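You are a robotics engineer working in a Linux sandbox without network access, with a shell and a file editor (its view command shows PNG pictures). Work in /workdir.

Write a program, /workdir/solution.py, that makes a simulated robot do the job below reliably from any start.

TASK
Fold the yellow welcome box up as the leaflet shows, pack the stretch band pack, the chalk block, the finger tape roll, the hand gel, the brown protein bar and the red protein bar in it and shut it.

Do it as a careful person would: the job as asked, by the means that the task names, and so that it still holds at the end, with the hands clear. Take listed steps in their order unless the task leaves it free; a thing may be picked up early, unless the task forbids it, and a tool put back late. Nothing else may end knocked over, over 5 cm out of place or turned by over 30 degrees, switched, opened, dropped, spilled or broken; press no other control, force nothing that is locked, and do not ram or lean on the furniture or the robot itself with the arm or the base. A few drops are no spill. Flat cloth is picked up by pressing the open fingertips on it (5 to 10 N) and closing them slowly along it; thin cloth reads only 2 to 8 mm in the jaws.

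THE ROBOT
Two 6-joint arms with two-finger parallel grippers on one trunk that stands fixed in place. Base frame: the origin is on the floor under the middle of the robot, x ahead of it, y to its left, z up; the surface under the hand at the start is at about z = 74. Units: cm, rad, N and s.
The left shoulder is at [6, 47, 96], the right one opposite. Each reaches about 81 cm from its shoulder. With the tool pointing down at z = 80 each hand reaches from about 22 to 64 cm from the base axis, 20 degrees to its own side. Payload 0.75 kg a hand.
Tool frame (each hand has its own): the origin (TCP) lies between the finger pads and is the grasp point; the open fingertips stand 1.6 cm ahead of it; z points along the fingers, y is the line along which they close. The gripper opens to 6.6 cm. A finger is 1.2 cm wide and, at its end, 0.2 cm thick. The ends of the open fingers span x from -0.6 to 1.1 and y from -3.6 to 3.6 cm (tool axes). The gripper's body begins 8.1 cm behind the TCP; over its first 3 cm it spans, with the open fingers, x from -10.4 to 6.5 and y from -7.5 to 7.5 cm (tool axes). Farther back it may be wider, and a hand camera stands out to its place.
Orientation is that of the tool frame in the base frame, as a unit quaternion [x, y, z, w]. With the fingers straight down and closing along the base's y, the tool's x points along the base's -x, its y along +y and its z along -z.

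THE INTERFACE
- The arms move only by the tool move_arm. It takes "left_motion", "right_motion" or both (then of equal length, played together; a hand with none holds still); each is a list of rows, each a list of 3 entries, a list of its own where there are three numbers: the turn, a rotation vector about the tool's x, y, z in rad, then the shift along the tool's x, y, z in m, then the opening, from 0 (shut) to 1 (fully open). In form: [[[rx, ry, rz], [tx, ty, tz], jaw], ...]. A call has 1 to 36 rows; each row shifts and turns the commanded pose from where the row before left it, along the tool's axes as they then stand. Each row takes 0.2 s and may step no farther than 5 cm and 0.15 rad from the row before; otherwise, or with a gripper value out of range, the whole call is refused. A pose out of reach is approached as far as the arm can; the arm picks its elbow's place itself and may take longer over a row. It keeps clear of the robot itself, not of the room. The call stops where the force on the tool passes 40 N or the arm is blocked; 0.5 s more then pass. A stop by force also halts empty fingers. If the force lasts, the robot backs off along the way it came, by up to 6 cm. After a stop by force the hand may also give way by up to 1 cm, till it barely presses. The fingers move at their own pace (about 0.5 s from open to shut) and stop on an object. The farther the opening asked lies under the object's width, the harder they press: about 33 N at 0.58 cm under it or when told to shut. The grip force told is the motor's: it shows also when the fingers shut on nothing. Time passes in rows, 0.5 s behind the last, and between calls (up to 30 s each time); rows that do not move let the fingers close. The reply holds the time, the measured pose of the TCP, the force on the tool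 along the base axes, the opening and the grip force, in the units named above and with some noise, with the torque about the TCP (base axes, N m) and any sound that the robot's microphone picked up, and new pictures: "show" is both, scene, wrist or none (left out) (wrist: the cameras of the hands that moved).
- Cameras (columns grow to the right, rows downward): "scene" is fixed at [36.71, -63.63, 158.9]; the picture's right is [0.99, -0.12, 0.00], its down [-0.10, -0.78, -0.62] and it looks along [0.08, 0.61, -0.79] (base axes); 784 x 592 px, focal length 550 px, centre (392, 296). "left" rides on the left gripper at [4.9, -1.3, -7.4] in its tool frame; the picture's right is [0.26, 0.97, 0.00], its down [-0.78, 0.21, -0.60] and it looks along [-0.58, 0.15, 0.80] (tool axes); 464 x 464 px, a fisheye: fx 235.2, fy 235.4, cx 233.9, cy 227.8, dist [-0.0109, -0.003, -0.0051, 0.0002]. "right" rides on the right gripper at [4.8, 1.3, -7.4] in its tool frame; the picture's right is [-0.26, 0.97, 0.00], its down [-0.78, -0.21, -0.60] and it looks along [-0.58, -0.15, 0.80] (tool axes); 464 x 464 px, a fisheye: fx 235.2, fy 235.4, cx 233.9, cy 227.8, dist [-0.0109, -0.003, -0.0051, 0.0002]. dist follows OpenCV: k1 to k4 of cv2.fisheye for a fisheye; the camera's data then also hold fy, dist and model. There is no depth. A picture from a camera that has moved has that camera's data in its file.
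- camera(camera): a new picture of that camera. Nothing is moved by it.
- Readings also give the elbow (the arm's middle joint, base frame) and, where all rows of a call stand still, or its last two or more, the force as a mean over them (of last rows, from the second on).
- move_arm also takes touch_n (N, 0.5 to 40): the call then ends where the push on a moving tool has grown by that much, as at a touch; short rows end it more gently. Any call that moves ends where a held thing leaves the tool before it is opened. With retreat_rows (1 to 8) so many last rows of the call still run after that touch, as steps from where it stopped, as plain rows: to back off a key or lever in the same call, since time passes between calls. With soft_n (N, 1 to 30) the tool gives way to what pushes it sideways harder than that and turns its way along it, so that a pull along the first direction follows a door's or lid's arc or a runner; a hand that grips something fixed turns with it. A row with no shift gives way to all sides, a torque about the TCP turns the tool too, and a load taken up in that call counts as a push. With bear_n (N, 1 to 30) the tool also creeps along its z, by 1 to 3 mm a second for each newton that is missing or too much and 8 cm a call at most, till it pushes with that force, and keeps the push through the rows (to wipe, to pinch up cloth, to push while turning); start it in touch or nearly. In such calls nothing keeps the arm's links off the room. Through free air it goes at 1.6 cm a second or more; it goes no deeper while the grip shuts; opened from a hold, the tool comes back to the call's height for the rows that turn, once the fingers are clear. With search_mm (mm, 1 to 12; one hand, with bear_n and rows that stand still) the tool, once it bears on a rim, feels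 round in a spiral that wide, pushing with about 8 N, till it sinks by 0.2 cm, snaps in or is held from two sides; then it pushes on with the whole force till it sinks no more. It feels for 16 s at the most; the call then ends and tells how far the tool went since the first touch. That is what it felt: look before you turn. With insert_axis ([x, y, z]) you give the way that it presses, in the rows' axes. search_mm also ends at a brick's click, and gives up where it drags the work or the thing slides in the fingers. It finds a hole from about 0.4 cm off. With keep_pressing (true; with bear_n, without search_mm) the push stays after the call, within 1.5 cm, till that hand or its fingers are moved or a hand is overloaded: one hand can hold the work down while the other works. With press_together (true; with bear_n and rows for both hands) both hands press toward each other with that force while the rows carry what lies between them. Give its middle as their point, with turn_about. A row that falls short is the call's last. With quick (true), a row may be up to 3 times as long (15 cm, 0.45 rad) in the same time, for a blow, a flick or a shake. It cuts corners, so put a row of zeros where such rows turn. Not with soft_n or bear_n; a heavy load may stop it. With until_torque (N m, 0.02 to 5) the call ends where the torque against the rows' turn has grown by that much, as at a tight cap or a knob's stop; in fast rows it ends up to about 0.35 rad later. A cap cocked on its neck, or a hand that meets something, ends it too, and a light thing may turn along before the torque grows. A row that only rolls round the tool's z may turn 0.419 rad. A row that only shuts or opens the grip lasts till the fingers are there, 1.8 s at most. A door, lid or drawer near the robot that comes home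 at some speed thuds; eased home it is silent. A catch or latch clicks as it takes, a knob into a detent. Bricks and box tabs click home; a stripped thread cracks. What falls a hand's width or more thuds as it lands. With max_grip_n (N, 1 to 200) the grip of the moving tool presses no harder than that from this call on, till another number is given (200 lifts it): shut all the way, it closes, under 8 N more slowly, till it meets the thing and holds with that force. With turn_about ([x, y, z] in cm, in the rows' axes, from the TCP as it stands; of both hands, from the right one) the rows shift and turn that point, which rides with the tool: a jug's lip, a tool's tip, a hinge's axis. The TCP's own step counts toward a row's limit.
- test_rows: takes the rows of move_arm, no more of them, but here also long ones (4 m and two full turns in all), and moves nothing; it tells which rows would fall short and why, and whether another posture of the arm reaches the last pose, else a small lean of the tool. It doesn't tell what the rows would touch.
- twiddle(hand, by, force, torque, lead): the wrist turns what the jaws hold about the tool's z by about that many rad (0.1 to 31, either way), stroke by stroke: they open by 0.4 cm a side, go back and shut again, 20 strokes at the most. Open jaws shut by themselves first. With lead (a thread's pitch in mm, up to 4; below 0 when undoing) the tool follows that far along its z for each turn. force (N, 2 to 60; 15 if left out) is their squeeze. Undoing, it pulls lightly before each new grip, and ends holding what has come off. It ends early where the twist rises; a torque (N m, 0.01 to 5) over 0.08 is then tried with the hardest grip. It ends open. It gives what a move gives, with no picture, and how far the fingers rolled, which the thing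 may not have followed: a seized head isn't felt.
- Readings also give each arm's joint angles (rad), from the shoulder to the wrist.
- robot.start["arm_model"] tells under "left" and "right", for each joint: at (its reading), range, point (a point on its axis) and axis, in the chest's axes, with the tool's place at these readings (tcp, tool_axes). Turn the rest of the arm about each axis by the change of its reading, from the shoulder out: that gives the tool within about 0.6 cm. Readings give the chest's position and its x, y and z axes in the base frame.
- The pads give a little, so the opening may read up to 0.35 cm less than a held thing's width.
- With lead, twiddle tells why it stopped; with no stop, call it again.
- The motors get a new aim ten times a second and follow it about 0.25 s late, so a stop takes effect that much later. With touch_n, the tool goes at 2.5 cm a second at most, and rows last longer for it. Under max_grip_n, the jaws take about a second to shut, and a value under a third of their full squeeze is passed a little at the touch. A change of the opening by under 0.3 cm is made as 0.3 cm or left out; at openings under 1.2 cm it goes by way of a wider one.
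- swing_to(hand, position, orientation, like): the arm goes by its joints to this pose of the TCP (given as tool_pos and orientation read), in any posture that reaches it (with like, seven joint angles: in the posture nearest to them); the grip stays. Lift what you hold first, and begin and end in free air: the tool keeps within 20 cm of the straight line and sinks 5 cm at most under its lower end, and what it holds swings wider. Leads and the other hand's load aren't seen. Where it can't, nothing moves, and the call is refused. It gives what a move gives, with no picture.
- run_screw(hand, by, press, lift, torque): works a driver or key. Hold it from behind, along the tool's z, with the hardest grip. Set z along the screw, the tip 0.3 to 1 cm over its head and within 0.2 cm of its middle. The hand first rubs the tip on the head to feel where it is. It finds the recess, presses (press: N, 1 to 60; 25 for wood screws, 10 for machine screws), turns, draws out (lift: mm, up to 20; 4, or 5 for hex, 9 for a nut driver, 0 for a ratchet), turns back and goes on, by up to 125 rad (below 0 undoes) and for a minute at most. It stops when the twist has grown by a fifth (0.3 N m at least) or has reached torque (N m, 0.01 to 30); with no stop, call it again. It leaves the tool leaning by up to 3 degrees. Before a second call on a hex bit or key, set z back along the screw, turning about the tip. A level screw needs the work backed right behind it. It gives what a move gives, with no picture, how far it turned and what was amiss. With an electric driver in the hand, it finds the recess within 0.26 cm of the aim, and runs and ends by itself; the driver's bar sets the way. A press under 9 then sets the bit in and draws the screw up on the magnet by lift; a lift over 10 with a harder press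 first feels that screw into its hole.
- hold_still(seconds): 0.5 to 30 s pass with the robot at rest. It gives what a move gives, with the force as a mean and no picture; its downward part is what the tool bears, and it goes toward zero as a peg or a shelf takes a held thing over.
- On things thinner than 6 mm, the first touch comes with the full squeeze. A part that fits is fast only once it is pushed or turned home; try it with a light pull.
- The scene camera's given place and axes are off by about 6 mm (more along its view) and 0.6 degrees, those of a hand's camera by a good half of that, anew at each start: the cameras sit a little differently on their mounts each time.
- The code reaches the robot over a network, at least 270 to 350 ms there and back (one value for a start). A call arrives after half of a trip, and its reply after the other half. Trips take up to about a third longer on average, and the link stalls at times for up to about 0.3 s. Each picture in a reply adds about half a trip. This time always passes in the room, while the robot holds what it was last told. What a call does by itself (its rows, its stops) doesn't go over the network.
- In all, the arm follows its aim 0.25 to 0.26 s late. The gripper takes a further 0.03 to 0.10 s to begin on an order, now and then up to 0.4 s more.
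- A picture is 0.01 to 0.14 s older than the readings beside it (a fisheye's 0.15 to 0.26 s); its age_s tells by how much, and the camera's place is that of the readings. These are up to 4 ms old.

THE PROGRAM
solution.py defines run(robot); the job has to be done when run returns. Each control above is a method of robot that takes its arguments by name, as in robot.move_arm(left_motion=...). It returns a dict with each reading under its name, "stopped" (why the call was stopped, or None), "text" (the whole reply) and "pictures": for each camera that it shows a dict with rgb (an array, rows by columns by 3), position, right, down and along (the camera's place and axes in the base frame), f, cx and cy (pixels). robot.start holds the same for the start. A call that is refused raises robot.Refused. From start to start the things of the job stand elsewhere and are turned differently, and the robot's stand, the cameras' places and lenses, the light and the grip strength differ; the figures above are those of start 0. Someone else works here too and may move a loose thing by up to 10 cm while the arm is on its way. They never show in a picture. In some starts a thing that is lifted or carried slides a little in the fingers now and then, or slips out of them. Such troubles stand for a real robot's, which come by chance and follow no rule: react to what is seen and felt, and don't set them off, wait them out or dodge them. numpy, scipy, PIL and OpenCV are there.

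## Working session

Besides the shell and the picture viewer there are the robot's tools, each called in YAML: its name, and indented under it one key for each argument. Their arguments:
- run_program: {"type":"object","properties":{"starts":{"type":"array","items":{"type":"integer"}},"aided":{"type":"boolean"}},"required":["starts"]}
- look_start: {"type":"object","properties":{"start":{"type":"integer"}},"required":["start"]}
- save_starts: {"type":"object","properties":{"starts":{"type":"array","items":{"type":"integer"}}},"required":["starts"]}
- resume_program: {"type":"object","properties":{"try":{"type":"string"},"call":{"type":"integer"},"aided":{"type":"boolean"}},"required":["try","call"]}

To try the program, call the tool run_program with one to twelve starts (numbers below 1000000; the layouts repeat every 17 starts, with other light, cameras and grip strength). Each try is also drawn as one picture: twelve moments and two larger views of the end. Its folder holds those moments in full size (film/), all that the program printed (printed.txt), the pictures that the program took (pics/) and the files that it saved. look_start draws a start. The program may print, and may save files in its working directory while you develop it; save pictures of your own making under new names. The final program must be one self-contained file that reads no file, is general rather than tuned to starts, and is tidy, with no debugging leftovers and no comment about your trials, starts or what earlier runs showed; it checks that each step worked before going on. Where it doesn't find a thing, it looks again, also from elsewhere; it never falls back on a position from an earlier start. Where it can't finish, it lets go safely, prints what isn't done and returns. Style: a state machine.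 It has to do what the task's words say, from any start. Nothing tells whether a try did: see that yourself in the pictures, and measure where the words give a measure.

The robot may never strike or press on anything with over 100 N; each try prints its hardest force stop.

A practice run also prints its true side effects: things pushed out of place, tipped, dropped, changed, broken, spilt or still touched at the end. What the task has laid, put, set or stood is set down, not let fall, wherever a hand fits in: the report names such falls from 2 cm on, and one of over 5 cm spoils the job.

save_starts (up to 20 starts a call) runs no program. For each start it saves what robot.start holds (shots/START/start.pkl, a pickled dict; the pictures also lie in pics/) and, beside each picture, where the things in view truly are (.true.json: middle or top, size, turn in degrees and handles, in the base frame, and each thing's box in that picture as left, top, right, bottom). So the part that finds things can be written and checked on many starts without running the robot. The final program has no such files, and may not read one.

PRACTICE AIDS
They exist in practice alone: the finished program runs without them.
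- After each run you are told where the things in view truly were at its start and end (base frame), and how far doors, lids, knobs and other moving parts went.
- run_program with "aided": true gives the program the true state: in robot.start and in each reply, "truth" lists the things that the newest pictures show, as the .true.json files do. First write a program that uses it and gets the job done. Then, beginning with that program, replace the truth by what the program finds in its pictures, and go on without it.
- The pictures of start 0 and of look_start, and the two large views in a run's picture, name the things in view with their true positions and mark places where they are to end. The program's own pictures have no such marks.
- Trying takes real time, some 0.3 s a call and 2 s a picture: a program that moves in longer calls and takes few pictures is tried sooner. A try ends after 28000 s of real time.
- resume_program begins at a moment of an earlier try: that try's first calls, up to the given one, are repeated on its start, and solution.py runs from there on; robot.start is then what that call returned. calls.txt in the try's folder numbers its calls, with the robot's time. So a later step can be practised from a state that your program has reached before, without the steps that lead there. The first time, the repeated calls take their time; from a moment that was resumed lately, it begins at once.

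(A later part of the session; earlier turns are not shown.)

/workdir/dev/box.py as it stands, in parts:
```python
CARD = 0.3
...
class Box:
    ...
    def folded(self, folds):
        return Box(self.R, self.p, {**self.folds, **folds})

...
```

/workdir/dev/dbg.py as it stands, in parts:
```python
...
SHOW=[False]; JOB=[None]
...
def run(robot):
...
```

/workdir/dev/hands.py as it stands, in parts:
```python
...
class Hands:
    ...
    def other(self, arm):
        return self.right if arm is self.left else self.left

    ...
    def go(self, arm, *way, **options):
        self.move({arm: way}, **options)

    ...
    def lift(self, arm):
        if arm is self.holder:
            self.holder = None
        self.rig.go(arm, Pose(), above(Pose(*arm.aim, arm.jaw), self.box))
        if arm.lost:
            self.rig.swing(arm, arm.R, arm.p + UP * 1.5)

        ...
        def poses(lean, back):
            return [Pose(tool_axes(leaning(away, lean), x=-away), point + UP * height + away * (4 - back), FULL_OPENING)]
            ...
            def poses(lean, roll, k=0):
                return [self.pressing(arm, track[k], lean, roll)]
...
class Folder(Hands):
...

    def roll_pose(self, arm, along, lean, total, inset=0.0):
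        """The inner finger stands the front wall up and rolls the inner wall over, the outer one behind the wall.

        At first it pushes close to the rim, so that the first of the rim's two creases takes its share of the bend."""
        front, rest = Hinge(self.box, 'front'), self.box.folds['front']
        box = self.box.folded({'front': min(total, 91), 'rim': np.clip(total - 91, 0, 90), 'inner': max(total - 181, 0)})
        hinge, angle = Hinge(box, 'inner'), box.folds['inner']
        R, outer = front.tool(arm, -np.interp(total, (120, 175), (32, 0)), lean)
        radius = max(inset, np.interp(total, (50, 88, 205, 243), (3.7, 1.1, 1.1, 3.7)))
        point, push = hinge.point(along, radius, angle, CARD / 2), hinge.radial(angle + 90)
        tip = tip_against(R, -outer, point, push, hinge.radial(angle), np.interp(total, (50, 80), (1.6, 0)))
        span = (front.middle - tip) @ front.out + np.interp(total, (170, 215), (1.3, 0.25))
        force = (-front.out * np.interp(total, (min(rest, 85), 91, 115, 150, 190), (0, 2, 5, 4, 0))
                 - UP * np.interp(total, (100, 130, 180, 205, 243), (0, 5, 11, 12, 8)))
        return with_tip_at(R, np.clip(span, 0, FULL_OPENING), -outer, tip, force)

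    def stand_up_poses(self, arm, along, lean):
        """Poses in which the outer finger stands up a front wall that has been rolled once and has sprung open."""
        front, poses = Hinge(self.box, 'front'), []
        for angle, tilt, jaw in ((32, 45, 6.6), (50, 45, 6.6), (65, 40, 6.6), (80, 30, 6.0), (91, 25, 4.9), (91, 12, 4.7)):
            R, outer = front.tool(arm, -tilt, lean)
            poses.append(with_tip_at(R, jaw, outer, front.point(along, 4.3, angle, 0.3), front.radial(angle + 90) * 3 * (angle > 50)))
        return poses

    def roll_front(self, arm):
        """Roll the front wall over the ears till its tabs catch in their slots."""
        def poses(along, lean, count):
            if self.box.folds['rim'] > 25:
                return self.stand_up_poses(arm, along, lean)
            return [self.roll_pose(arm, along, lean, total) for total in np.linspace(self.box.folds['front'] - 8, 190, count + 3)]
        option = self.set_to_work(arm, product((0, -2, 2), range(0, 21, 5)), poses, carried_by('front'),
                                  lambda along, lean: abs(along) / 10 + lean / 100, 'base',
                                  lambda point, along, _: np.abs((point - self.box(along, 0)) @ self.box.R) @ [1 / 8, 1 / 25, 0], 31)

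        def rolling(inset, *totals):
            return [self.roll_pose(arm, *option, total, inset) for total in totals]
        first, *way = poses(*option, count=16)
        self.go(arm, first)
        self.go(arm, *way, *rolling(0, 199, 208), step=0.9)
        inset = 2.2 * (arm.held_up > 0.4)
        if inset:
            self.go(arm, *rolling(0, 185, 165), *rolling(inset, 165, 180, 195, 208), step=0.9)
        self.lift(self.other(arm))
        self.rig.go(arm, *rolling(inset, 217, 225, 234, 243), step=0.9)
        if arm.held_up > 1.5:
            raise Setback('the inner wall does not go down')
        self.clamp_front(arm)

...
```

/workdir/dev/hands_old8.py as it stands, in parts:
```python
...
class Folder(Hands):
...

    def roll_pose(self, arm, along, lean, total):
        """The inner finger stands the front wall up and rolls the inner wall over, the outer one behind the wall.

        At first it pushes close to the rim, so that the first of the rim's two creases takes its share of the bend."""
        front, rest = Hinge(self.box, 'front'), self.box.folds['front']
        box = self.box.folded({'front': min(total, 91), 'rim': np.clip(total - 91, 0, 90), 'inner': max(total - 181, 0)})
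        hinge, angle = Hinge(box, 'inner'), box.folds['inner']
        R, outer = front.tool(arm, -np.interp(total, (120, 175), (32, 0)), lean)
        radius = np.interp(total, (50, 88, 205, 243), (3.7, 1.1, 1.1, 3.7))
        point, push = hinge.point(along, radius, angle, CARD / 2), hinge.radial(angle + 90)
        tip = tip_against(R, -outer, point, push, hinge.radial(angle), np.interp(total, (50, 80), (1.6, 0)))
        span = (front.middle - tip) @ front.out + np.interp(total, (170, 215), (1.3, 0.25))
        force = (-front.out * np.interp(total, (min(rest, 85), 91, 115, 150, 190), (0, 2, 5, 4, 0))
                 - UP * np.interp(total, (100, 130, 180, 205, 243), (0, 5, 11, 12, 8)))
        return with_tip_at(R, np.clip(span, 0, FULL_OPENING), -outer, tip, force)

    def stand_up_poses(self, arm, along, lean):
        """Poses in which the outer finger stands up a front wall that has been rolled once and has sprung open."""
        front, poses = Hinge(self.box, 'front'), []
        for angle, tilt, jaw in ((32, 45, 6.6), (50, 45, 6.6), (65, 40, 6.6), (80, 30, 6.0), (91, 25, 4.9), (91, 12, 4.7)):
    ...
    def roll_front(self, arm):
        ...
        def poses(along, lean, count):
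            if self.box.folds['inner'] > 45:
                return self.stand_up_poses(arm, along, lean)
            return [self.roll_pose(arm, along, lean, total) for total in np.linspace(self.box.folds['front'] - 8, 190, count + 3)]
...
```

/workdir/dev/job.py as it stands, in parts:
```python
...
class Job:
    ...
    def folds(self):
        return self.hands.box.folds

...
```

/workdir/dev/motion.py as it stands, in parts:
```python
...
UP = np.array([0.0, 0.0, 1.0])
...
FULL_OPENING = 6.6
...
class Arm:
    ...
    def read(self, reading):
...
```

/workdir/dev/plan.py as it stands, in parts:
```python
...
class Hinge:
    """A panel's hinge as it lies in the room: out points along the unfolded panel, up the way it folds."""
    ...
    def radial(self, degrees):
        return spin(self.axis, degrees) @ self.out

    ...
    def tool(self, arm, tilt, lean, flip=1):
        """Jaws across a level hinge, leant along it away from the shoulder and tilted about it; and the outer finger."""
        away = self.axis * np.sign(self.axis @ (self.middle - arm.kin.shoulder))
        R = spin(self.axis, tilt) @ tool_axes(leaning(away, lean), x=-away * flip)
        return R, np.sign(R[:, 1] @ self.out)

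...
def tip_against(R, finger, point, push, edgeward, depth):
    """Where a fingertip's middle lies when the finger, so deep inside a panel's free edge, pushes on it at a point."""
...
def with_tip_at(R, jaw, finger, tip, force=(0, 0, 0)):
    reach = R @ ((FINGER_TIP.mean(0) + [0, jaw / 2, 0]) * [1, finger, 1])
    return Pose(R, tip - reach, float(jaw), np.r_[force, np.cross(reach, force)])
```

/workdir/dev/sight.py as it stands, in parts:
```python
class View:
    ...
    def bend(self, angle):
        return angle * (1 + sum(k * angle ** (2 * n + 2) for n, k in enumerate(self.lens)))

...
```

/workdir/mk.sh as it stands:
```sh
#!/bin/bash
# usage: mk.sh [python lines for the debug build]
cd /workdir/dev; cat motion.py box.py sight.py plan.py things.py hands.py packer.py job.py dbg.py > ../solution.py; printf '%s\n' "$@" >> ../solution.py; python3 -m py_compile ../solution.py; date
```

```bash
cd /workdir && cat dev/motion.py; cat dev/dbg.py; ls runs/090_start132/pics | tail -40
```

```text
from collections import namedtuple
from functools import cached_property
from itertools import combinations, product
from types import MappingProxyType

import numpy as np
import cv2
from scipy.optimize import least_squares
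from scipy.spatial.transform import Rotation

UP = np.array([0.0, 0.0, 1.0])
TABLE = 74.0
FULL_OPENING = 6.6


class Setback(Exception):
    """A step did not go as planned and may be tried again."""


def unit(v):
    v = np.asarray(v, float)
    return v / max(np.linalg.norm(v), 1e-12)


def level(v):
    return unit([v[0], v[1], 0.0])


def apart(a, b):
    return np.linalg.norm((a - b)[:2])


def rot(v):
    return cv2.Rodrigues(np.asarray(v, float))[0]


def rotvec(R):
    return Rotation.from_matrix(R).as_rotvec()


def spin(axis, degrees):
    return rot(unit(axis) * np.radians(degrees))


def leaning(toward, degrees):
    """Direction that points down, leant by so many degrees toward a level direction."""
    a = np.radians(degrees)
    return level(toward) * np.sin(a) - UP * np.cos(a)


def tool_axes(z, x=None, y=None):
    """Tool orientation with the fingers along z and its x (or y) axis as near as may be to the one given."""
    z = unit(z)
    if x is None:
        x = np.cross(y, z)
    x = unit(x - z * np.dot(x, z))
    return np.stack([x, np.cross(z, x), z], 1)


Pose = namedtuple('Pose', 'R p jaw load', defaults=(None, None, None, np.zeros(6)))


def lowest_corner(R, y=0.0):
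    """The lowest point of a fingertip's end, in the tool's axes."""
    return np.array([0.42 - 0.52 * np.clip(R[2, 0] / 0.1, -1, 1), y, 1.6])


def touching(R, point, jaw=0.0, finger=0, force=(0, 0, 0)):
    """The pose in which a fingertip (-1, 1, or 0 for both) lies at a point and pushes with a force."""
    reach = R @ lowest_corner(R, finger * jaw / 2)
    return Pose(R, point - reach, jaw, np.r_[force, np.cross(reach, force)])


def raised(pose, height):
    return Pose(pose.R, pose.p + UP * height, pose.jaw)


class Kinematics:
    JOINTS = [0, 1, 3, 4, 5, 6]
    WEIGHT = np.array([1, 1, 1, 20, 20, 20.0])

    def __init__(self, model, chest):
        j = self.JOINTS
        self.q0 = np.array(model['at'])[j]
        self.limits = np.array(model['range'])[j]
        self.points = np.array(model['point'])[j] + chest
        self.axes = np.array([unit(a) for a in np.array(model['axis'])[j]])
        self.p0 = np.array(model['tcp']) + chest
        self.R0 = Rotation.from_matrix(np.array(model['tool_axes']).T).as_matrix()
        self.shoulder = self.points[1]

    def chain(self, q):
        R, t, axes, points = np.eye(3), np.zeros(3), [], []
        for a, c, dq in zip(self.axes, self.points, q - self.q0):
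            axes.append(R @ a)
            points.append(R @ c + t)
            r = rot(a * dq)
            t = R @ (c - r @ c) + t
            R = R @ r
        return R @ self.R0, R @ self.p0 + t, np.array(axes), np.array(points)

    def forward(self, q):
        return self.chain(q)[:2]

    def jacobian(self, q):
        _, p, axes, points = self.chain(q)
        return np.vstack([np.cross(axes, p - points).T, axes.T])

    def inverse(self, R, p, q):
        """Joint angles near q for a tool pose, and how far they miss it."""
        q = np.array(q, float)
        for _ in range(40):
            R1, p1, axes, points = self.chain(q)
            e = np.r_[p - p1, cv2.Rodrigues(R @ R1.T)[0].ravel()] * self.WEIGHT
            if np.linalg.norm(e) < 2e-3:
                break
            J = np.vstack([np.cross(axes, p1 - points).T, axes.T]) * self.WEIGHT[:, None]
            d = np.linalg.solve(J.T @ J + 0.1 * np.eye(6), J.T @ e)
            q = np.clip(q + d * min(1.0, 0.4 / np.abs(d).max()), self.limits[:, 0], self.limits[:, 1])
        return q, float(np.linalg.norm(e))

    def solve(self, R, p):
        """Joint angles for a tool pose in the usual posture, elbow up and wrist bent down."""
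        x, y, _ = p - R[:, 2] * 20 - self.shoulder
        return self.inverse(R, p, [np.arctan2(y, x) * self.axes[0, 2], 0.6, 1.0, 0.0, 1.3, 0.0])


class Arm:
    """One arm. Rows are planned in joint space, so that sag and friction lag can be made up for."""
    FRICTION = np.array([5.4, 12.5, 6.8, 2.5, 1.5, 4.0]) / 1000
    SAG = np.array([0.0, 22.0, 9.0, 0.0, 0.0, 0.0]) / 1000
    STIFFNESS = np.array([70, 285, 165, 40, 60, 15.0]) * 100

    def __init__(self, name, reading):
        self.name = name
        self.kin = Kinematics(reading['arm_model'][name], np.array(reading['chest position']))
        self.offset = np.zeros(6)
        self.camera_shift, self.camera_turn, self.table_tint = np.zeros(3), np.eye(3), None
        self.read(reading)
        self.jaw = self.opening
        self.load = np.zeros(6)
        self.sense = np.zeros(6)
        self.bias = np.zeros(6)
        self.q = self.q_now
        self.aim = self.command = (self.R, self.p)
        self.lost = True

    def read(self, reading):
        n = self.name
        self.told = Rotation.from_quat(reading[n + '_orientation']).as_matrix(), np.array(reading[n + '_tool_pos'], float)
        self.opening = reading[n + '_opening']
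        self.force = np.array(reading.get(n + '_mean force', reading[n + '_wrist_force']), float)
        joints = np.array(reading[n + '_joint angles'])[Kinematics.JOINTS]
        self.q_now = self.kin.inverse(*self.told, joints)[0] + self.offset
        self.R, self.p = self.kin.forward(self.q_now)

    @property
    def held_up(self):
        """How far the tool is above where it was sent."""
        return self.p[2] - self.aim[1][2]

    def view(self, picture):
        """A picture of this arm's camera, put where the camera truly is."""
        view = View(picture)
        R, p = self.told
        view.eye = self.p + self.R @ ((view.eye - p) @ R + self.camera_shift)
        view.R = self.R @ self.camera_turn @ R.T @ view.R
        return view

    def give(self, q, load):
        return self.kin.jacobian(q).T @ load / self.STIFFNESS

    def lead(self, q, p):
        """What has to be added to joint angles q for the arm to come to rest at them, bearing its load."""
        weight = np.ones(6)
        weight[1] = np.linalg.norm((p - self.kin.shoulder)[:2]) / 55
        return weight * (self.FRICTION * self.sense - self.SAG) + self.give(q, self.load) + self.bias - self.offset

    def rebase(self):
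        """Take the pose that is read as the one aimed at, with the command left as it is."""
        q_command = self.kin.inverse(*self.command, self.q_now)[0]
        self.bias += q_command - self.q_now - self.lead(self.q_now, self.p)
        self.q, self.aim = self.q_now, (self.R, self.p)

    def rows(self, way, step, turn):
        """Rows that lead through poses; what a pose leaves open stays as it is."""
        out = []
        for R1, p1, jaw1, load1 in way:
            (R0, p0), jaw0, load0 = self.aim, self.jaw, self.load
            R1 = R0 if R1 is None else R1
            p1 = p0 if p1 is None else np.asarray(p1, float)
            jaw1 = jaw0 if jaw1 is None else jaw1
            w = rotvec(R0.T @ R1)
            n = 1 + int(max(np.linalg.norm(p1 - p0) / step, np.linalg.norm(w) / turn, np.linalg.norm((load1 - load0)[:3]) / 6))
            for t in np.arange(1, n + 1) / n:
                R, p = R0 @ rot(w * t), p0 + (p1 - p0) * t
                q = self.kin.inverse(R, p, self.q)[0]
                self.sense = np.clip(self.sense + (q - self.q) / 0.002, -1, 1)
                self.bias = self.bias * np.exp(-np.linalg.norm(p - self.aim[1]) / 10)
                self.q, self.aim = q, (R, p)
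                self.jaw, self.load = jaw0 + (jaw1 - jaw0) * t, load0 + (load1 - load0) * t
                out += self.rows_to(*self.kin.forward(q + self.lead(q, p)))
        return out

    def rows_to(self, R, p):
        Rc, pc = self.command
        w = rotvec(Rc.T @ R)
        n = int(max(np.linalg.norm(p - pc) / 4.9, np.linalg.norm(w) / 0.145)) + 1
        out = []
        for k in range(n):
            shift = (Rc @ rot(w * k / n)).T @ (p - pc) / n / 100
            out.append([(w / n).tolist(), shift.tolist(), float(np.clip(self.jaw / FULL_OPENING, 0, 1))])
        self.command = (R, p)
        return out


class Rig:
    """Both arms behind one robot interface."""

    def __init__(self, robot):
        self.robot = robot
        self.reply = robot.start
        self.left, self.right = Arm('left', robot.start), Arm('right', robot.start)
        self.arms = (self.left, self.right)
        self.clicks = 0

    def take(self, reply):
        self.reply = reply
        self.clicks += str(reply.get('heard')).count('click')
        for arm in self.arms:
            arm.read(reply)
        return reply

    def swing(self, arm, R, p, q=None):
        """Go to a pose by the joints; after this the commanded pose is known exactly."""
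        q = arm.kin.inverse(R, p, arm.q_now if q is None else q)[0] - arm.offset
        R, p = arm.kin.forward(q)
        self.take(self.robot.swing_to(hand=arm.name, position=[float(c) for c in p],
                                      orientation=Rotation.from_matrix(R).as_quat().tolist(),
                                      like=np.insert(q, 2, 0.0).tolist()))
        arm.command, arm.lost = (R, p), False
        arm.sense = np.sign(q + arm.offset - arm.q)
        arm.rebase()

    def move(self, ways, step=3.5, turn=0.12, rest=0, show=None, **options):
        """Run {arm: waypoints} together. Returns False if the robot stopped the motion."""
        plans = {arm: arm.rows(way, step, turn) for arm, way in ways.items()}
        length = max(len(rows) for rows in plans.values()) + rest
        for arm, rows in plans.items():
            rows += [[[0, 0, 0], [0, 0, 0], rows[-1][2]]] * (length - len(rows))
        for first in range(0, length, 36):
            call = {arm.name + '_motion': rows[first:first + 36] for arm, rows in plans.items()}
            if show and first + 36 >= length:
                call['show'] = show
            reply = self.take(self.robot.move_arm(**call, **options))
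            if reply['stopped'] or 'out of reach' in reply['text']:
                for arm in self.arms if 'force' in str(reply['stopped']) else plans:
                    arm.command, arm.lost, arm.load = arm.told, True, np.zeros(6)
                    arm.rebase()
                return False
        return True

    def go(self, arm, *way, **options):
        return self.move({arm: way}, **options)

    def settle(self, arm, tolerance=0.12, tries=2):
        """Work off what is left of the position error, in free air."""
        R, p = arm.aim
        for _ in range(tries):
            if np.linalg.norm(arm.p - p) < tolerance:
                break
            arm.rebase()
            self.go(arm, Pose(R, p))

    def wait(self, seconds):
        self.take(self.robot.hold_still(seconds=seconds))

    def picture(self, arm):
        self.go(arm, Pose(load=arm.load), show='wrist')
        return self.reply['pictures'][arm.name]

import pickle, copy, traceback, time
np.set_printoptions(precision=2, suppress=True, linewidth=200)
LOG=[]; TRUTH={}; MARKS={}; BASE=[0]; DBG={}; OUT=[]; COUNT=[0]
_print=print
def log(*a,end='\n'): OUT.append(' '.join(str(np.round(x,2) if isinstance(x,float) else x) for x in a)+end)
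def print(*a):
    import sys
    e=sys.exc_info()[1]
    log('!!',N(),*a); _print(N(),*a)
    if isinstance(e,(ValueError,cv2.error)): log(traceback.format_exc()); _print('EXC',traceback.format_exc()[-600:])
def short(n): return n.replace('yellow welcome box','').strip().replace('right ','near ').replace('left ','far ').replace('wall top','rim').replace(' wall','').replace('lid flap','tuck').replace('lid ','')
def N(): return '#%d'%(BASE[0]+COUNT[0])
class Counted:
    def __init__(s,r): s.r=r; s.start=r.start; s.Refused=r.Refused
    def __getattr__(s,k):
        f=getattr(s.r,k)
        def call(**kw):
            if SHOW[0] and k=='move_arm': kw['show']='both'
            COUNT[0]+=1; reply=f(**kw)
            if 'truth' in reply: TRUTH.update({short(t['name']):t for t in reply['truth']})
            return reply
        return call
SHOW=[False]; JOB=[None]
_take=Rig.take
def _t(self,reply):
    r=_take(self,reply); h=JOB[0].hands
    LOG.append(dict(reply,n=BASE[0]+COUNT[0],box=(h.box.R,h.box.p,dict(h.box.folds)),aim={a.name:a.aim for a in self.arms},cal={a.name:(a.offset,a.camera_shift,a.camera_turn,a.table_tint) for a in self.arms}))
    if reply['stopped']: print('STOP',reply['stopped'][:130])
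    for l in reply['text'].split('\n'):
        if 'heard' in l: log(N(),l[-110:])
        if 'out of reach' in l: print(l[-110:])
    return r
Rig.take=_t
_move=Rig.move
def _m(self,ways,**o):
    r=_move(self,ways,**o)
    who=[f.name for f in traceback.extract_stack() if f.name not in('_m','go','move','<module>')][-1]
    if who not in('travel','picture','lift','settle','hover','_tr'):
        log(N(),who,*['%s d %s F %s op %.2f'%(a.name[0],a.p-a.aim[1],np.round(a.force),a.opening) for a in ways],tru() if SHOW[0] else '')
    return r
Rig.move=_m
def tru():
    t={short(t['name']):t for t in JOB[0].hands.rig.reply.get('truth',[])}; b=t.get('')
    return 'T %s %s'%(b and '%.1f %.1f %.0f/%d'%(*b['centre'][:2],(b['yaw']+360)%360-180,b['tilt']),' '.join('%s=%.0f'%(''.join(w[0] for w in k.split()) if ' ' in k else k,v['now']) for k,v in sorted(t.items()) if 'now' in v and abs(v['now'])>0.7))
_fit=fit_outline
def fit_outline(*a,**k):
    r=_fit(*a,**k); DBG.setdefault('q',[]).append(round(r[1],2)); return r
_locate=Hands.locate
def _l(s,view,folds=(),shapes=({},)):
    DBG['q']=[]
    try: return _locate(s,view,folds,shapes)
    finally: b=s.box; log(N(),'  V',b.p[:2],'%.1f'%b.yaw,'q',*DBG['q'],{k:round(b.folds[k]) for k in list(folds)+['inner']*(len(shapes)>1)},tru())
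Hands.locate=_l
_lsq=least_squares
def least_squares(*a,**k):
    r=_lsq(*a,**k); DBG['cal']=r.cost; return r
_cal=Hands.calibrate
def _c(s):
    DBG['q']=[]
    try: _cal(s)
    finally: log(N(),'cal',DBG.get('cal'),*DBG['q'],s.box.p,s.box.yaw,tru())
Hands.calibrate=_c
_choose=choose
def choose(dislike,*groups):
    t0=time.process_time(); v=_choose(dislike,*groups); k=0; sp=[]
    for g in groups:
        n=len(g[0].option); sp+=[c.spare for c in g if list(c.option)==v[k:k+n]][:1]; k+=n
    who=traceback.extract_stack()[-2].name
    if who not in('view_down',): log(N(),'  choose',who,v,np.array(sp),'%.1fs'%(time.process_time()-t0))
    return v
def _show(tag,thing,r):
    t=TRUTH.get(thing.name)
    log(N(),'  '+tag,thing.name[:6],r and (np.round(r.p,1).tolist(),round(r.heading),round(float(r.misfit),1)),'T',t and (t['centre'],t['yaw'],t.get('tilt')))
_again=Packer.seen_again
def _li(s,view,thing,lying,misfit):
    r=_again(s,view,thing,lying,misfit); _show('I',thing,r); return r
Packer.seen_again=_li
_range=Packer.range_on
def _ra(s,arm,thing,rough):
    r=_range(s,arm,thing,rough); _show('S',thing,r[0]); return r
Packer.range_on=_ra
_isp=Packer.is_packed
def _ip(s,arm,thing):
    r=_isp(s,arm,thing); t=TRUTH.get(thing.name); b=TRUTH.get('')
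    if t and b: log(N(),'  P',thing.name[:6],r,'off',np.round((np.array(t['centre'])-b['centre'])@spin(UP,b['yaw']+180)-[*thing.slot[:2],0],1),'yaw',(t['yaw']-b['yaw'])%180,'tilt',t.get('tilt'))
    return r
Packer.is_packed=_ip
DROPS={}
_travel=Hands.travel
def _tr(s,arm,pose):
    who=traceback.extract_stack()[-2].name
    if who=='carry' and s.set_down and DROPS.get(s.set_down[0].name[:3]):
        v=DROPS[s.set_down[0].name[:3]].pop(0); rows=arm.rows
        def cut(way,step,turn):
            out=[]
            for p in way:
                (R0,p0)=arm.aim; n=1+int(np.linalg.norm(p.p-p0)/1.0); w=rotvec(R0.T@p.R)
                for t in np.arange(1,n+1)/n:
                    q=Pose(R0@rot(w*t),p0+(p.p-p0)*t,0.0)
                    if q.p[2]>TABLE+9.5 and ((q.p-s.box.p)@s.box.R)[1]<v:
                        out+=rows([q],step,turn); arm.jaw=6.6; return out+rows([Pose(p=q.p+unit(p.p-p0)*1.5)],step,turn)+rows([Pose()],step,turn)
                out+=rows([p],step,turn)
            return out
        arm.rows=cut
        try: _travel(s,arm,pose)
        except Setback: pass
        finally: del arm.rows
        raise Setback('DROPPED at v=%.1f'%v)
    return _travel(s,arm,pose)
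Hands.travel=_tr
def mark(job,name):
    h=job.hands; k=name; i=1
    while k in MARKS: i+=1; k='%s%d'%(name,i)
    MARKS[k]=copy.deepcopy(dict(call=BASE[0]+COUNT[0],truth=TRUTH,box=(h.box.R,h.box.p,dict(h.box.folds)),holder=h.holder and h.holder.name,clicks=h.rig.clicks,
        ease=h.ease,placed=h.placed,packed=[t.name for t in h.packed],state=name,job={k:v for k,v in job.__dict__.items() if k not in('robot','hands','left','right','state','unsure')},
        arms=[({k:v for k,v in a.__dict__.items() if k!='kin'},a.kin.__dict__) for a in h.rig.arms]))
    log('== MARK',k,N(),'t=%.0f'%h.rig.reply.get('time_s',0))
def restore(robot,m):
    job=object.__new__(Job); h=job.hands=object.__new__(Packer); g=h.rig=object.__new__(Rig); job.robot=g.robot=robot; g.reply=robot.start; arms=[]
    for d,k in m['arms']:
        a=object.__new__(Arm); a.__dict__.update(d); a.kin=object.__new__(Kinematics); a.kin.__dict__.update(k); arms.append(a)
    g.arms=tuple(arms); g.left,g.right=h.left,h.right=job.left,job.right=arms; h.box=Box(*m['box']); TRUTH.update(m['truth']); BASE[0]=m['call']
    h.holder=m['holder'] and getattr(h,m['holder']); g.clicks=m['clicks']; h.ease=m['ease']; h.placed=m.get('placed'); h.packed=[t for t in THINGS if t.name in m['packed']]; h.overviews={}; h.set_down=None; h.first_places={}; h.last_held={}
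    job.__dict__.update(m['job']); job.unsure=None; job.peaks.setdefault('front',100); job.state=getattr(job,{'crease_rim':'raise_front'}.get(m['state'],m['state'])); JOB[0]=job
    return job
def resume(robot,run,name): return restore(robot,pickle.load(open('/workdir/runs/%s/marks.pkl'%run,'rb'))[name])
def _wrap(name):
    f=getattr(Job,name)
    def g(self):
        if self.state.__name__==name:
            if name==STOP_AT: return None
            mark(self,name); SHOW[0]=name in SHOW_IN
        return f(self)
    g.__name__=name; setattr(Job,name,g)
for _n in [n for n,f in Job.__dict__.items() if callable(f) and n not in('__init__','run','let_go','recover','crease') and f.__code__.co_argcount==1]: _wrap(_n)
RESUME=None; STOP_AT=None; SHOW_IN=(); SCRIPT=None
def run(robot):
    robot=Counted(robot)
    try:
        if RESUME: job=resume(robot,*RESUME)
        else:
            TRUTH.update({short(t['name']):t for t in robot.start.get('truth',[])}); job=JOB[0]=Job(robot)
        SCRIPT(job) if SCRIPT else job.run()
    finally:
        pickle.dump([robot.start]+LOG,open('log.pkl','wb')); pickle.dump(MARKS,open('marks.pkl','wb')); open('dbg.txt','w').write(''.join(OUT))
243_left.json
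243_left.png
243_scene.json
243_scene.png
244_left.json
244_left.png
244_scene.json
244_scene.png
245_left.json
245_left.png
245_scene.json
245_scene.png
246_left.json
246_left.png
246_scene.json
246_scene.png
247_left.json
247_left.png
247_scene.json
247_scene.png
248_left.json
248_left.png
248_scene.json
248_scene.png
249_left.json
249_left.png
249_scene.json
249_scene.png
250_left.json
250_left.png
250_scene.json
250_scene.png
251_left.json
251_left.png
251_scene.json
251_scene.png
252_left.json
252_left.png
252_scene.json
252_scene.png
```

```bash
cd /workdir && cat runs/090_start132/dbg.txt | cut -c1-220 | head -60; ls runs/090_start132/pics | grep scene.png | tr '\n' ' '
```

```text
#189   choose set_to_work [0, 0, 24, 10, 0, 15] [2.54 1.93] 1.5s
#190 slow l d [-0.12  0.01  0.17] F [ 7. -4. -2.] op 0.00 
#192 slow r d [ 0.01  0.05 -0.11] F [-6. -5.  3.] op 0.00 
#193 set_to_work r d [0.13 0.16 0.12] F [-0. -3. 29.] op 0.00 
#194 set_to_work r d [0.13 0.16 0.12] F [ 2.  1. 30.] op 0.00 
#195   V [40.62 -4.93] 12.0 q 0.93 {} T 40.7 -5.5 11/0 fbe=90 fs=85 inner=12 nbe=89 nfe=89 ns=85 rim=6
#196 slow l d [-0.16  0.12  0.48] F [-4.  4.  2.] op 0.00 
#197 slow l d [-0.11  0.02  0.1 ] F [-5.  9.  5.] op 1.84 
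#198 slow l d [-0.07  0.1   0.16] F [-6. 10.  5.] op 2.10 T 40.7 -5.5 11/0 fbe=90 ffe=104 front=92 inner=18 nbe=89 nfe=106 ns=85 rim=14
#199 slow l d [-0.1   0.19  0.18] F [-7. 11.  7.] op 2.36 T 40.7 -5.5 11/0 fbe=90 ffe=110 front=92 inner=21 nbe=89 nfe=114 ns=84 rim=17
#200 slow l d [-0.08  0.15  0.24] F [-6. 12.  9.] op 2.60 T 40.7 -5.5 11/0 fbe=90 ffe=118 fs=82 front=93 inner=23 nbe=89 nfe=130 ns=84 rim=21
#201 slow l d [-0.07  0.07  0.35] F [-6. 11. 11.] op 2.60 T 40.7 -5.5 11/0 fbe=90 ffe=121 fs=81 front=94 inner=23 nbe=89 nfe=135 ns=84 rim=25
#202 slow l d [-0.05 -0.02  0.34] F [-5.  9. 11.] op 2.90 T 40.7 -5.5 11/0 fbe=90 ffe=122 front=94 inner=23 nbe=89 nfe=138 ns=83 rim=35
#203 slow l d [-0.05 -0.07  0.4 ] F [-4.  7. 12.] op 2.92 T 40.7 -5.5 11/0 fbe=90 ffe=120 fs=79 front=94 inner=23 nbe=89 nfe=135 ns=82 rim=42
#204 slow l d [-0.06 -0.08  0.43] F [-3.  5. 14.] op 2.92 T 40.7 -5.5 11/0 fbe=90 ffe=115 front=94 inner=23 nbe=89 nfe=128 rim=51
#205 slow l d [-0.04 -0.02  0.69] F [-5.  8. 18.] op 2.86 T 40.7 -5.5 11/0 fbe=90 ffe=115 front=94 inner=23 nbe=89 nfe=128 rim=51
#206 slow l d [-0.05  0.05  0.81] F [-1.  2. 19.] op 2.84 T 40.7 -5.5 11/0 fbe=90 ffe=116 front=94 inner=23 nbe=89 nfe=126 rim=52
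#207 slow l d [-0.04 -0.05  0.93] F [-6.  7. 21.] op 2.40 T 40.7 -5.5 11/0 fbe=90 ffe=116 front=94 inner=23 nbe=89 nfe=122 ns=80 rim=54
#208 slow l d [-0.07  0.07  1.15] F [-8. 12. 23.] op 2.36 T 40.7 -5.5 11/0 fbe=90 ffe=117 front=94 inner=22 nbe=89 nfe=122 ns=80 rim=56
242_scene.png 243_scene.png 244_scene.png 245_scene.png 246_scene.png 247_scene.png 248_scene.png 249_scene.png 250_scene.png 251_scene.png 252_scene.png 
```

```bash
cd /workdir && cat mont.py crop.py; python3 mont.py 090_start132 3 520 242_left 244_left 246_left 248_left 250_left 252_left; ls v | head
```

```text
import sys,cv2,numpy as np,glob,os
def mont(files,cols,out='v/a.png',w=None,gam=1.0):
    ims=[]
    for f in files:
        im=cv2.imread(f)
        if w: im=cv2.resize(im,(w,int(im.shape[0]*w/im.shape[1])),interpolation=cv2.INTER_AREA)
        im=(255*(im/255.)**gam).astype(np.uint8)
        cv2.putText(im,os.path.basename(f)[:-4],(4,14),0,0.5,(255,255,255),1)
        ims.append(im)
    H=max(i.shape[0] for i in ims); W=max(i.shape[1] for i in ims)
    ims=[np.pad(i,((0,H-i.shape[0]),(0,W-i.shape[1]),(0,0))) for i in ims]
    while len(ims)%cols: ims.append(np.zeros_like(ims[0]))
    cv2.imwrite(out,np.vstack([np.hstack(ims[k:k+cols]) for k in range(0,len(ims),cols)]))
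if __name__=='__main__':
    d=sorted(glob.glob('runs/%s*'%sys.argv[1]))[-1]; cols=int(sys.argv[2]); w=int(sys.argv[3]) or None
    fs=[]
    for a in sys.argv[4:]:
        fs+=sorted(glob.glob(d+'/'+(a if '/' in a else 'pics/'+a)+'*.png'))
    mont(fs,cols,w=w,gam=0.8)
import sys,cv2,numpy as np,glob,os
d=sorted(glob.glob('runs/%s*'%sys.argv[1]))[-1]; cam=sys.argv[2]; x0,y0,x1,y1=map(int,sys.argv[3].split(',')); s=float(sys.argv[4]); cols=int(sys.argv[5])
fs=sorted(glob.glob(d+'/pics/*_%s.png'%cam)); ims=[]
for i in sys.argv[6].split(','):
    f=fs[int(i)]; im=cv2.resize(cv2.imread(f)[y0:y1,x0:x1],None,fx=s,fy=s,interpolation=cv2.INTER_CUBIC)
    im=(255*(im/255.)**0.8).astype(np.uint8); cv2.putText(im,os.path.basename(f)[:-4],(4,14),0,0.5,(255,255,255),1); ims.append(im)
while len(ims)%cols: ims.append(np.zeros_like(ims[0]))
cv2.imwrite('v/a.png',np.vstack([np.hstack(ims[k:k+cols]) for k in range(0,len(ims),cols)]))
a.png
b.png
leaf.png
leaf6.png
r.png
sheet0.png
sheet1.png
sheet2.png
```

View /workdir/v/a.png

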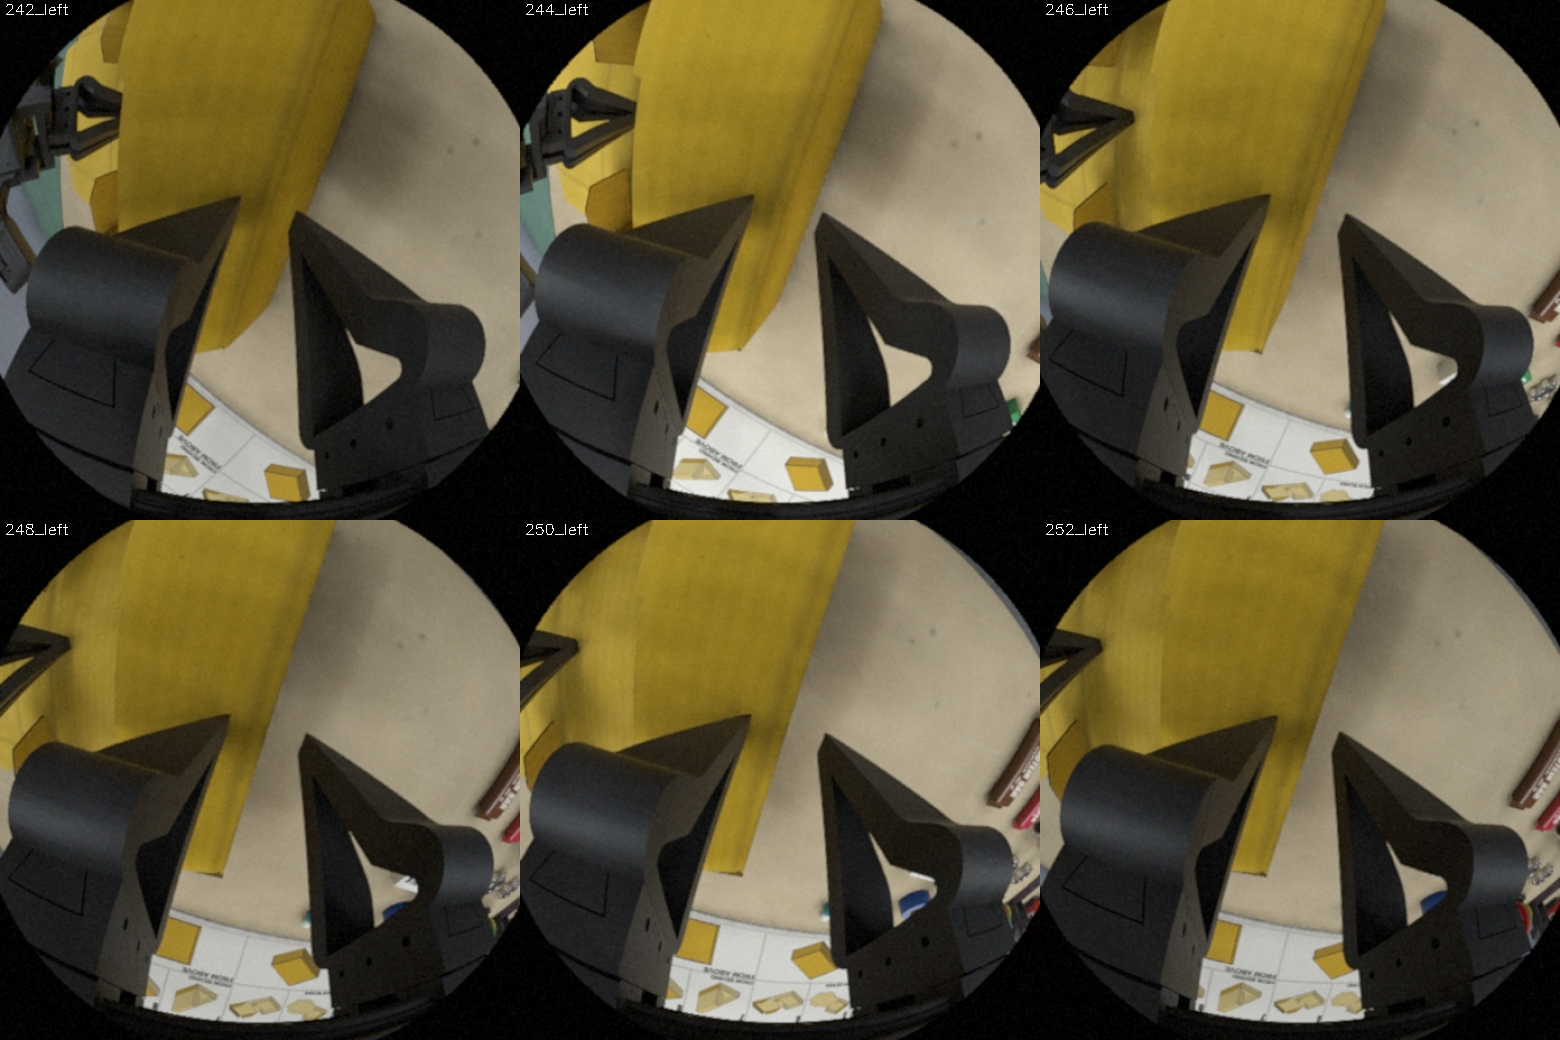

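```bash
cd /workdir && python3 mont.py 090_start132 1 0 246_scene
```

```text
(no output)
```

View /workdir/v/a.png

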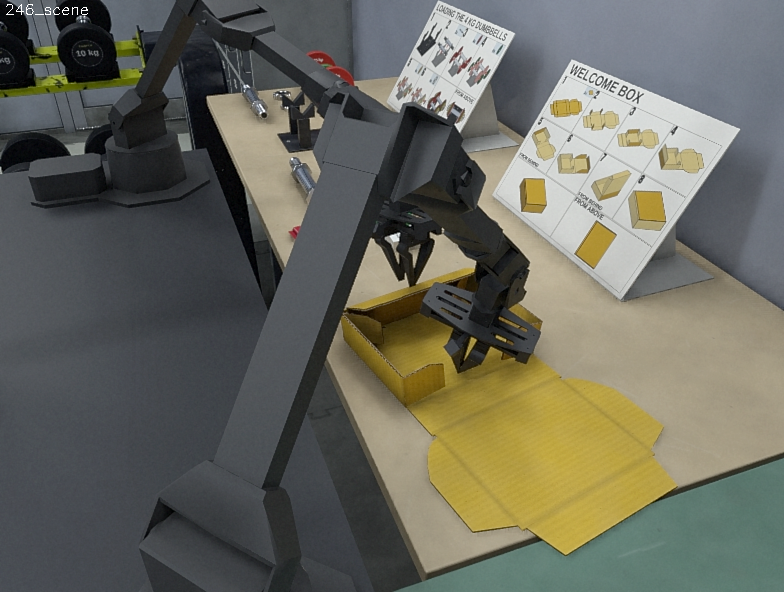

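```bash
cd /workdir && python3 crop.py 090_start132 scene 330,260,480,380 3.4 3 -11,-10,-9,-7,-4,-1
```

```text
(no output)
```

View /workdir/v/a.png

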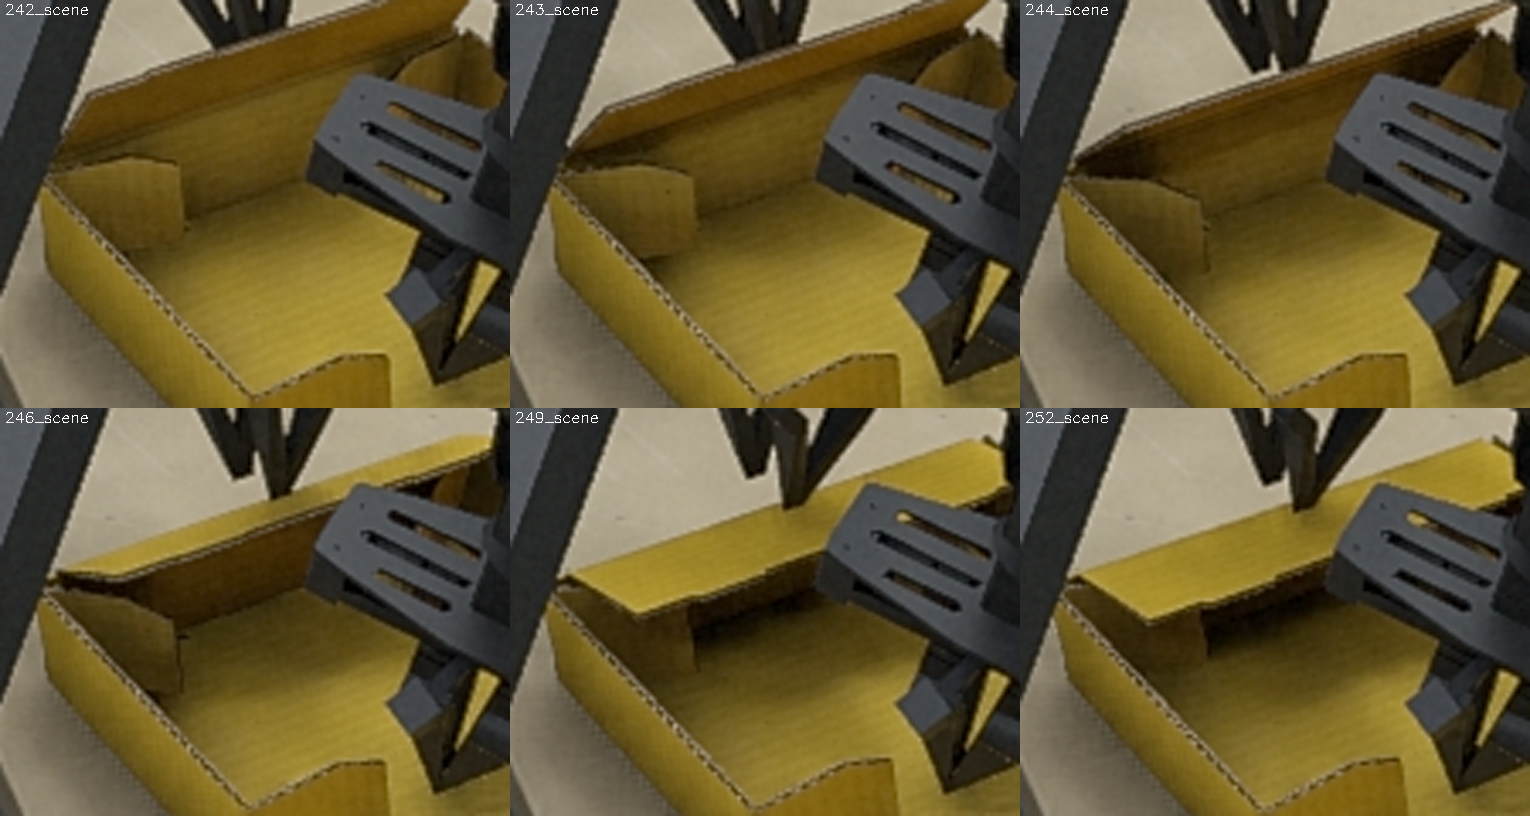

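```bash
cd /workdir && python3 - <<'E'
s=open('dev/hands.py').read()
a=s.index("    def roll_pose(self"); b=s.index("    def stand_up_poses(")
s=s[:a]+'''    def roll_pose(self, arm, along, lean, total):
        """The inner finger stands the front wall up and rolls the inner wall over, the outer one behind the wall.

        At first it pushes close to the rim, so that the first of the rim's two creases takes its share of the bend.
        Halfway it draws the wall back a little, so that the ears, which the wall has pushed in, spring out again."""
        front, rest = Hinge(self.box, 'front'), self.box.folds['front']
        wall = min(total, np.interp(total, (130, 155, 180, 205), (91, 86, 87, 91)))
        box = self.box.folded({'front': wall, 'rim': min(total - wall, 90), 'inner': max(total - wall - 90, 0)})
        hinge, angle = Hinge(box, 'inner'), box.folds['inner']
        R, outer = front.tool(arm, -np.interp(total, (120, 175), (32, 0)), lean)
        radius = np.interp(total, (50, 88, 205, 243), (3.7, 1.1, 1.1, 3.7))
        point, push = hinge.point(along, radius, angle, CARD / 2), hinge.radial(angle + 90)
        tip = tip_against(R, -outer, point, push, hinge.radial(angle), np.interp(total, (50, 80), (1.6, 0)))
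        span = (front.middle - tip) @ front.out + np.interp(total, (170, 215), (1.3, 0.25))
        force = (-front.out * np.interp(total, (min(rest, 85), 91, 115, 130, 155, 180, 200), (0, 2, 5, 4, -1, -1, 0))
                 - UP * np.interp(total, (100, 130, 180, 205, 243), (0, 5, 11, 12, 8)))
        return with_tip_at(R, np.clip(span, 0, FULL_OPENING), -outer, tip, force)

'''+s[b:]
a=s.index("\n        def rolling(inset"); b=s.index("        if arm.held_up > 1.5:")
s=s[:a]+'''        first, *way = poses(*option, count=16)
        self.go(arm, first)
        self.go(arm, *way, *[self.roll_pose(arm, *option, total) for total in (199, 208)], step=0.9)
        self.lift(self.other(arm))
        self.rig.go(arm, *[self.roll_pose(arm, *option, total) for total in (217, 225, 234, 243)], step=0.9)
'''+s[b:]
s=s.replace("""            if self.box.folds['rim'] > 25:
                return self.stand_up_poses""","""            if self.box.folds['inner'] > 45:
                return self.stand_up_poses""")
open('dev/hands.py','w').write(s)
E
cat > dev/x5.py <<'E'
def SCRIPT(job):
    h=job.hands; go=h.rig.go; hgo=h.go
    def slow(arm,*way,**o):
        if traceback.extract_stack()[-2].name=='roll_front' and len(way)>3:
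            k=8*(len(way)>8)
            if k: go(arm,*way[:k],**o)
            SHOW[0]='scene'
            for w in way[k:]: go(arm,w,**o)
            SHOW[0]=False
            return True
        return go(arm,*way,**o)
    h.go=slow; h.rig.go=slow
    job.state=job.roll_front; job.run()
STOP_AT='crease_lid_flaps'
E
sed -i "s/if SHOW\[0\] and k=='move_arm': kw\['show'\]='both'/if SHOW[0] and k=='move_arm': kw['show']='scene' if SHOW[0]=='scene' and 'show' not in kw else 'both'/" dev/dbg.py
grep -n "rim'\] > 25" dev/*.py | grep -v old; ./mk.sh "RESUME=('086_start132','roll_front')" "TRIES=1" "$(cat dev/x5.py)"
```

```text
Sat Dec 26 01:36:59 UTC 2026
```

resume_program:
  try: "086_start132"
  call: 189
  aided: true

```text
start 132: the program ran to its end; ended at 555 s after 29 calls; force stops 0; side effects: none; picture: runs/091_start132/film.png
truly, at the start (base frame, cm): yellow welcome box middle [40.7, -0.6, 74.1], turned -170.0 degrees; stretch band pack middle [47.5, 32.7, 75.0], turned -12.0 degrees; yellow welcome box inside top [40.7, -0.8, 74.3], turned -170.0 degrees; chalk block middle [47.0, 25.0, 75.1], turned -93.0 degrees; finger tape roll middle [56.8, 32.7, 75.2], turned -96.0 degrees; hand gel middle [59.8, 21.4, 75.0], turned -12.0 degrees; brown protein bar middle [33.4, 25.0, 74.9], turned 11.0 degrees; red protein bar middle [33.7, 34.6, 74.9], turned 9.0 degrees; yellow welcome box right side middle [27.4, -2.9, 74.1], turned to 0.0 degrees (shut 90.0, open 0.0); yellow welcome box right front ear middle [25.5, 8.2, 74.1], turned to -0.0 degrees (shut 90.0, open 0.0); star collar middle [45.5, 46.0, 74.9], turned -56.0 degrees; dumbbell bar middle [36.5, 52.0, 76.1], turned 89.0 degrees; small yellow plate middle [56.5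, 40.5, 78.6], turned 0.0 degrees; medium green plate middle [56.5, 44.9, 79.6], turned 0.0 degrees; yellow welcome box right back ear middle [29.4, -14.0, 74.1], turned to 0.0 degrees (shut 90.0, open 0.0); yellow welcome box front wall middle [38.7, 10.7, 74.1], turned to -0.0 degrees (shut 90.0, open 0.0)
truly, at the end (base frame, cm): yellow welcome box middle [41.0, -8.6, 74.1], turned -168.0 degrees; stretch band pack middle [47.5, 32.7, 75.0], turned -12.0 degrees; yellow welcome box inside top [41.0, -8.7, 74.3], turned -168.0 degrees; chalk block middle [47.0, 25.0, 75.1], turned -93.0 degrees; finger tape roll middle [56.8, 32.7, 75.2], turned -96.0 degrees; hand gel middle [59.8, 21.4, 75.0], turned -12.0 degrees; brown protein bar middle [33.4, 25.0, 74.9], turned 11.0 degrees; red protein bar middle [33.7, 34.6, 74.9], turned 9.0 degrees; yellow welcome box right lid wing middle [33.4, -33.2, 74.2], turned to 0.4 degrees (shut 90.0, open 0.0); yellow welcome box right back ear middle [33.5, -18.6, 77.9], turned to 88.9 degrees (shut 90.0, open 0.0); yellow welcome box lid middle [45.4, -30.4, 74.1], turned to 0.0 degrees (shut 90.0, open 0.0); yellow welcome box back wall middle [43.3, -19.8, 74.1], turned to -0.0 degrees (shut 90.0, open 0.0); yellow welcome box lid flap middle [47.5, -40.7, 74.2], turned to 0.3 degrees (shut 90.0, open 0.0); star collar middle [45.5, 46.0, 74.9], turned -56.0 degrees; dumbbell bar middle [36.5, 52.0, 76.1], turned 89.0 degrees; yellow welcome box right side middle [29.3, -11.0, 76.6], turned to 62.4 degrees (shut 90.0, open 0.0)
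truly, parts that move: yellow welcome box right side turns from 90 (shut) to 0 (open) degrees: 0 at the start, 0 to 85.1 on the way, 62.4 at the end; yellow welcome box right front ear turns from 90 (shut) to 0 (open) degrees: -0 at the start, -0 to 161.7 on the way, 94.6 at the end; yellow welcome box right back ear turns from 90 (shut) to 0 (open) degrees: 0 at the start, 0 to 89.1 on the way, 88.9 at the end; yellow welcome box front wall turns from 90 (shut) to 0 (open) degrees: -0 at the start, -0 to 126.6 on the way, 71.9 at the end; yellow welcome box back wall turns from 90 (shut) to 0 (open) degrees: 0.2 at the start, 0 to 0.2 on the way, -0 at the end; yellow welcome box left back ear turns from 90 (shut) to 0 (open) degrees: 89.6 at the start, 89.4 to 89.6 on the way, 89.4 at the end; yellow welcome box left side turns from 90 (shut) to 0 (open) degrees: 84.7 at the start, 41.2 to 84.7 on the way, 62.3 at the end; yellow welcome box inner wall turns from 90 (shut) to 0 (open) degrees: 11.8 at the start, 11.8 to 23.7 on the way, 12 at the end
#214 roll_front: the inner wall does not go down
#216 Not done: the box is not folded up; the stretch band pack is not packed; the chalk block is not packed; the finger tape roll is not packed; the hand gel is not packed; the brown protein bar is not packed; the red protein bar is not packed; the lid is not shut
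```

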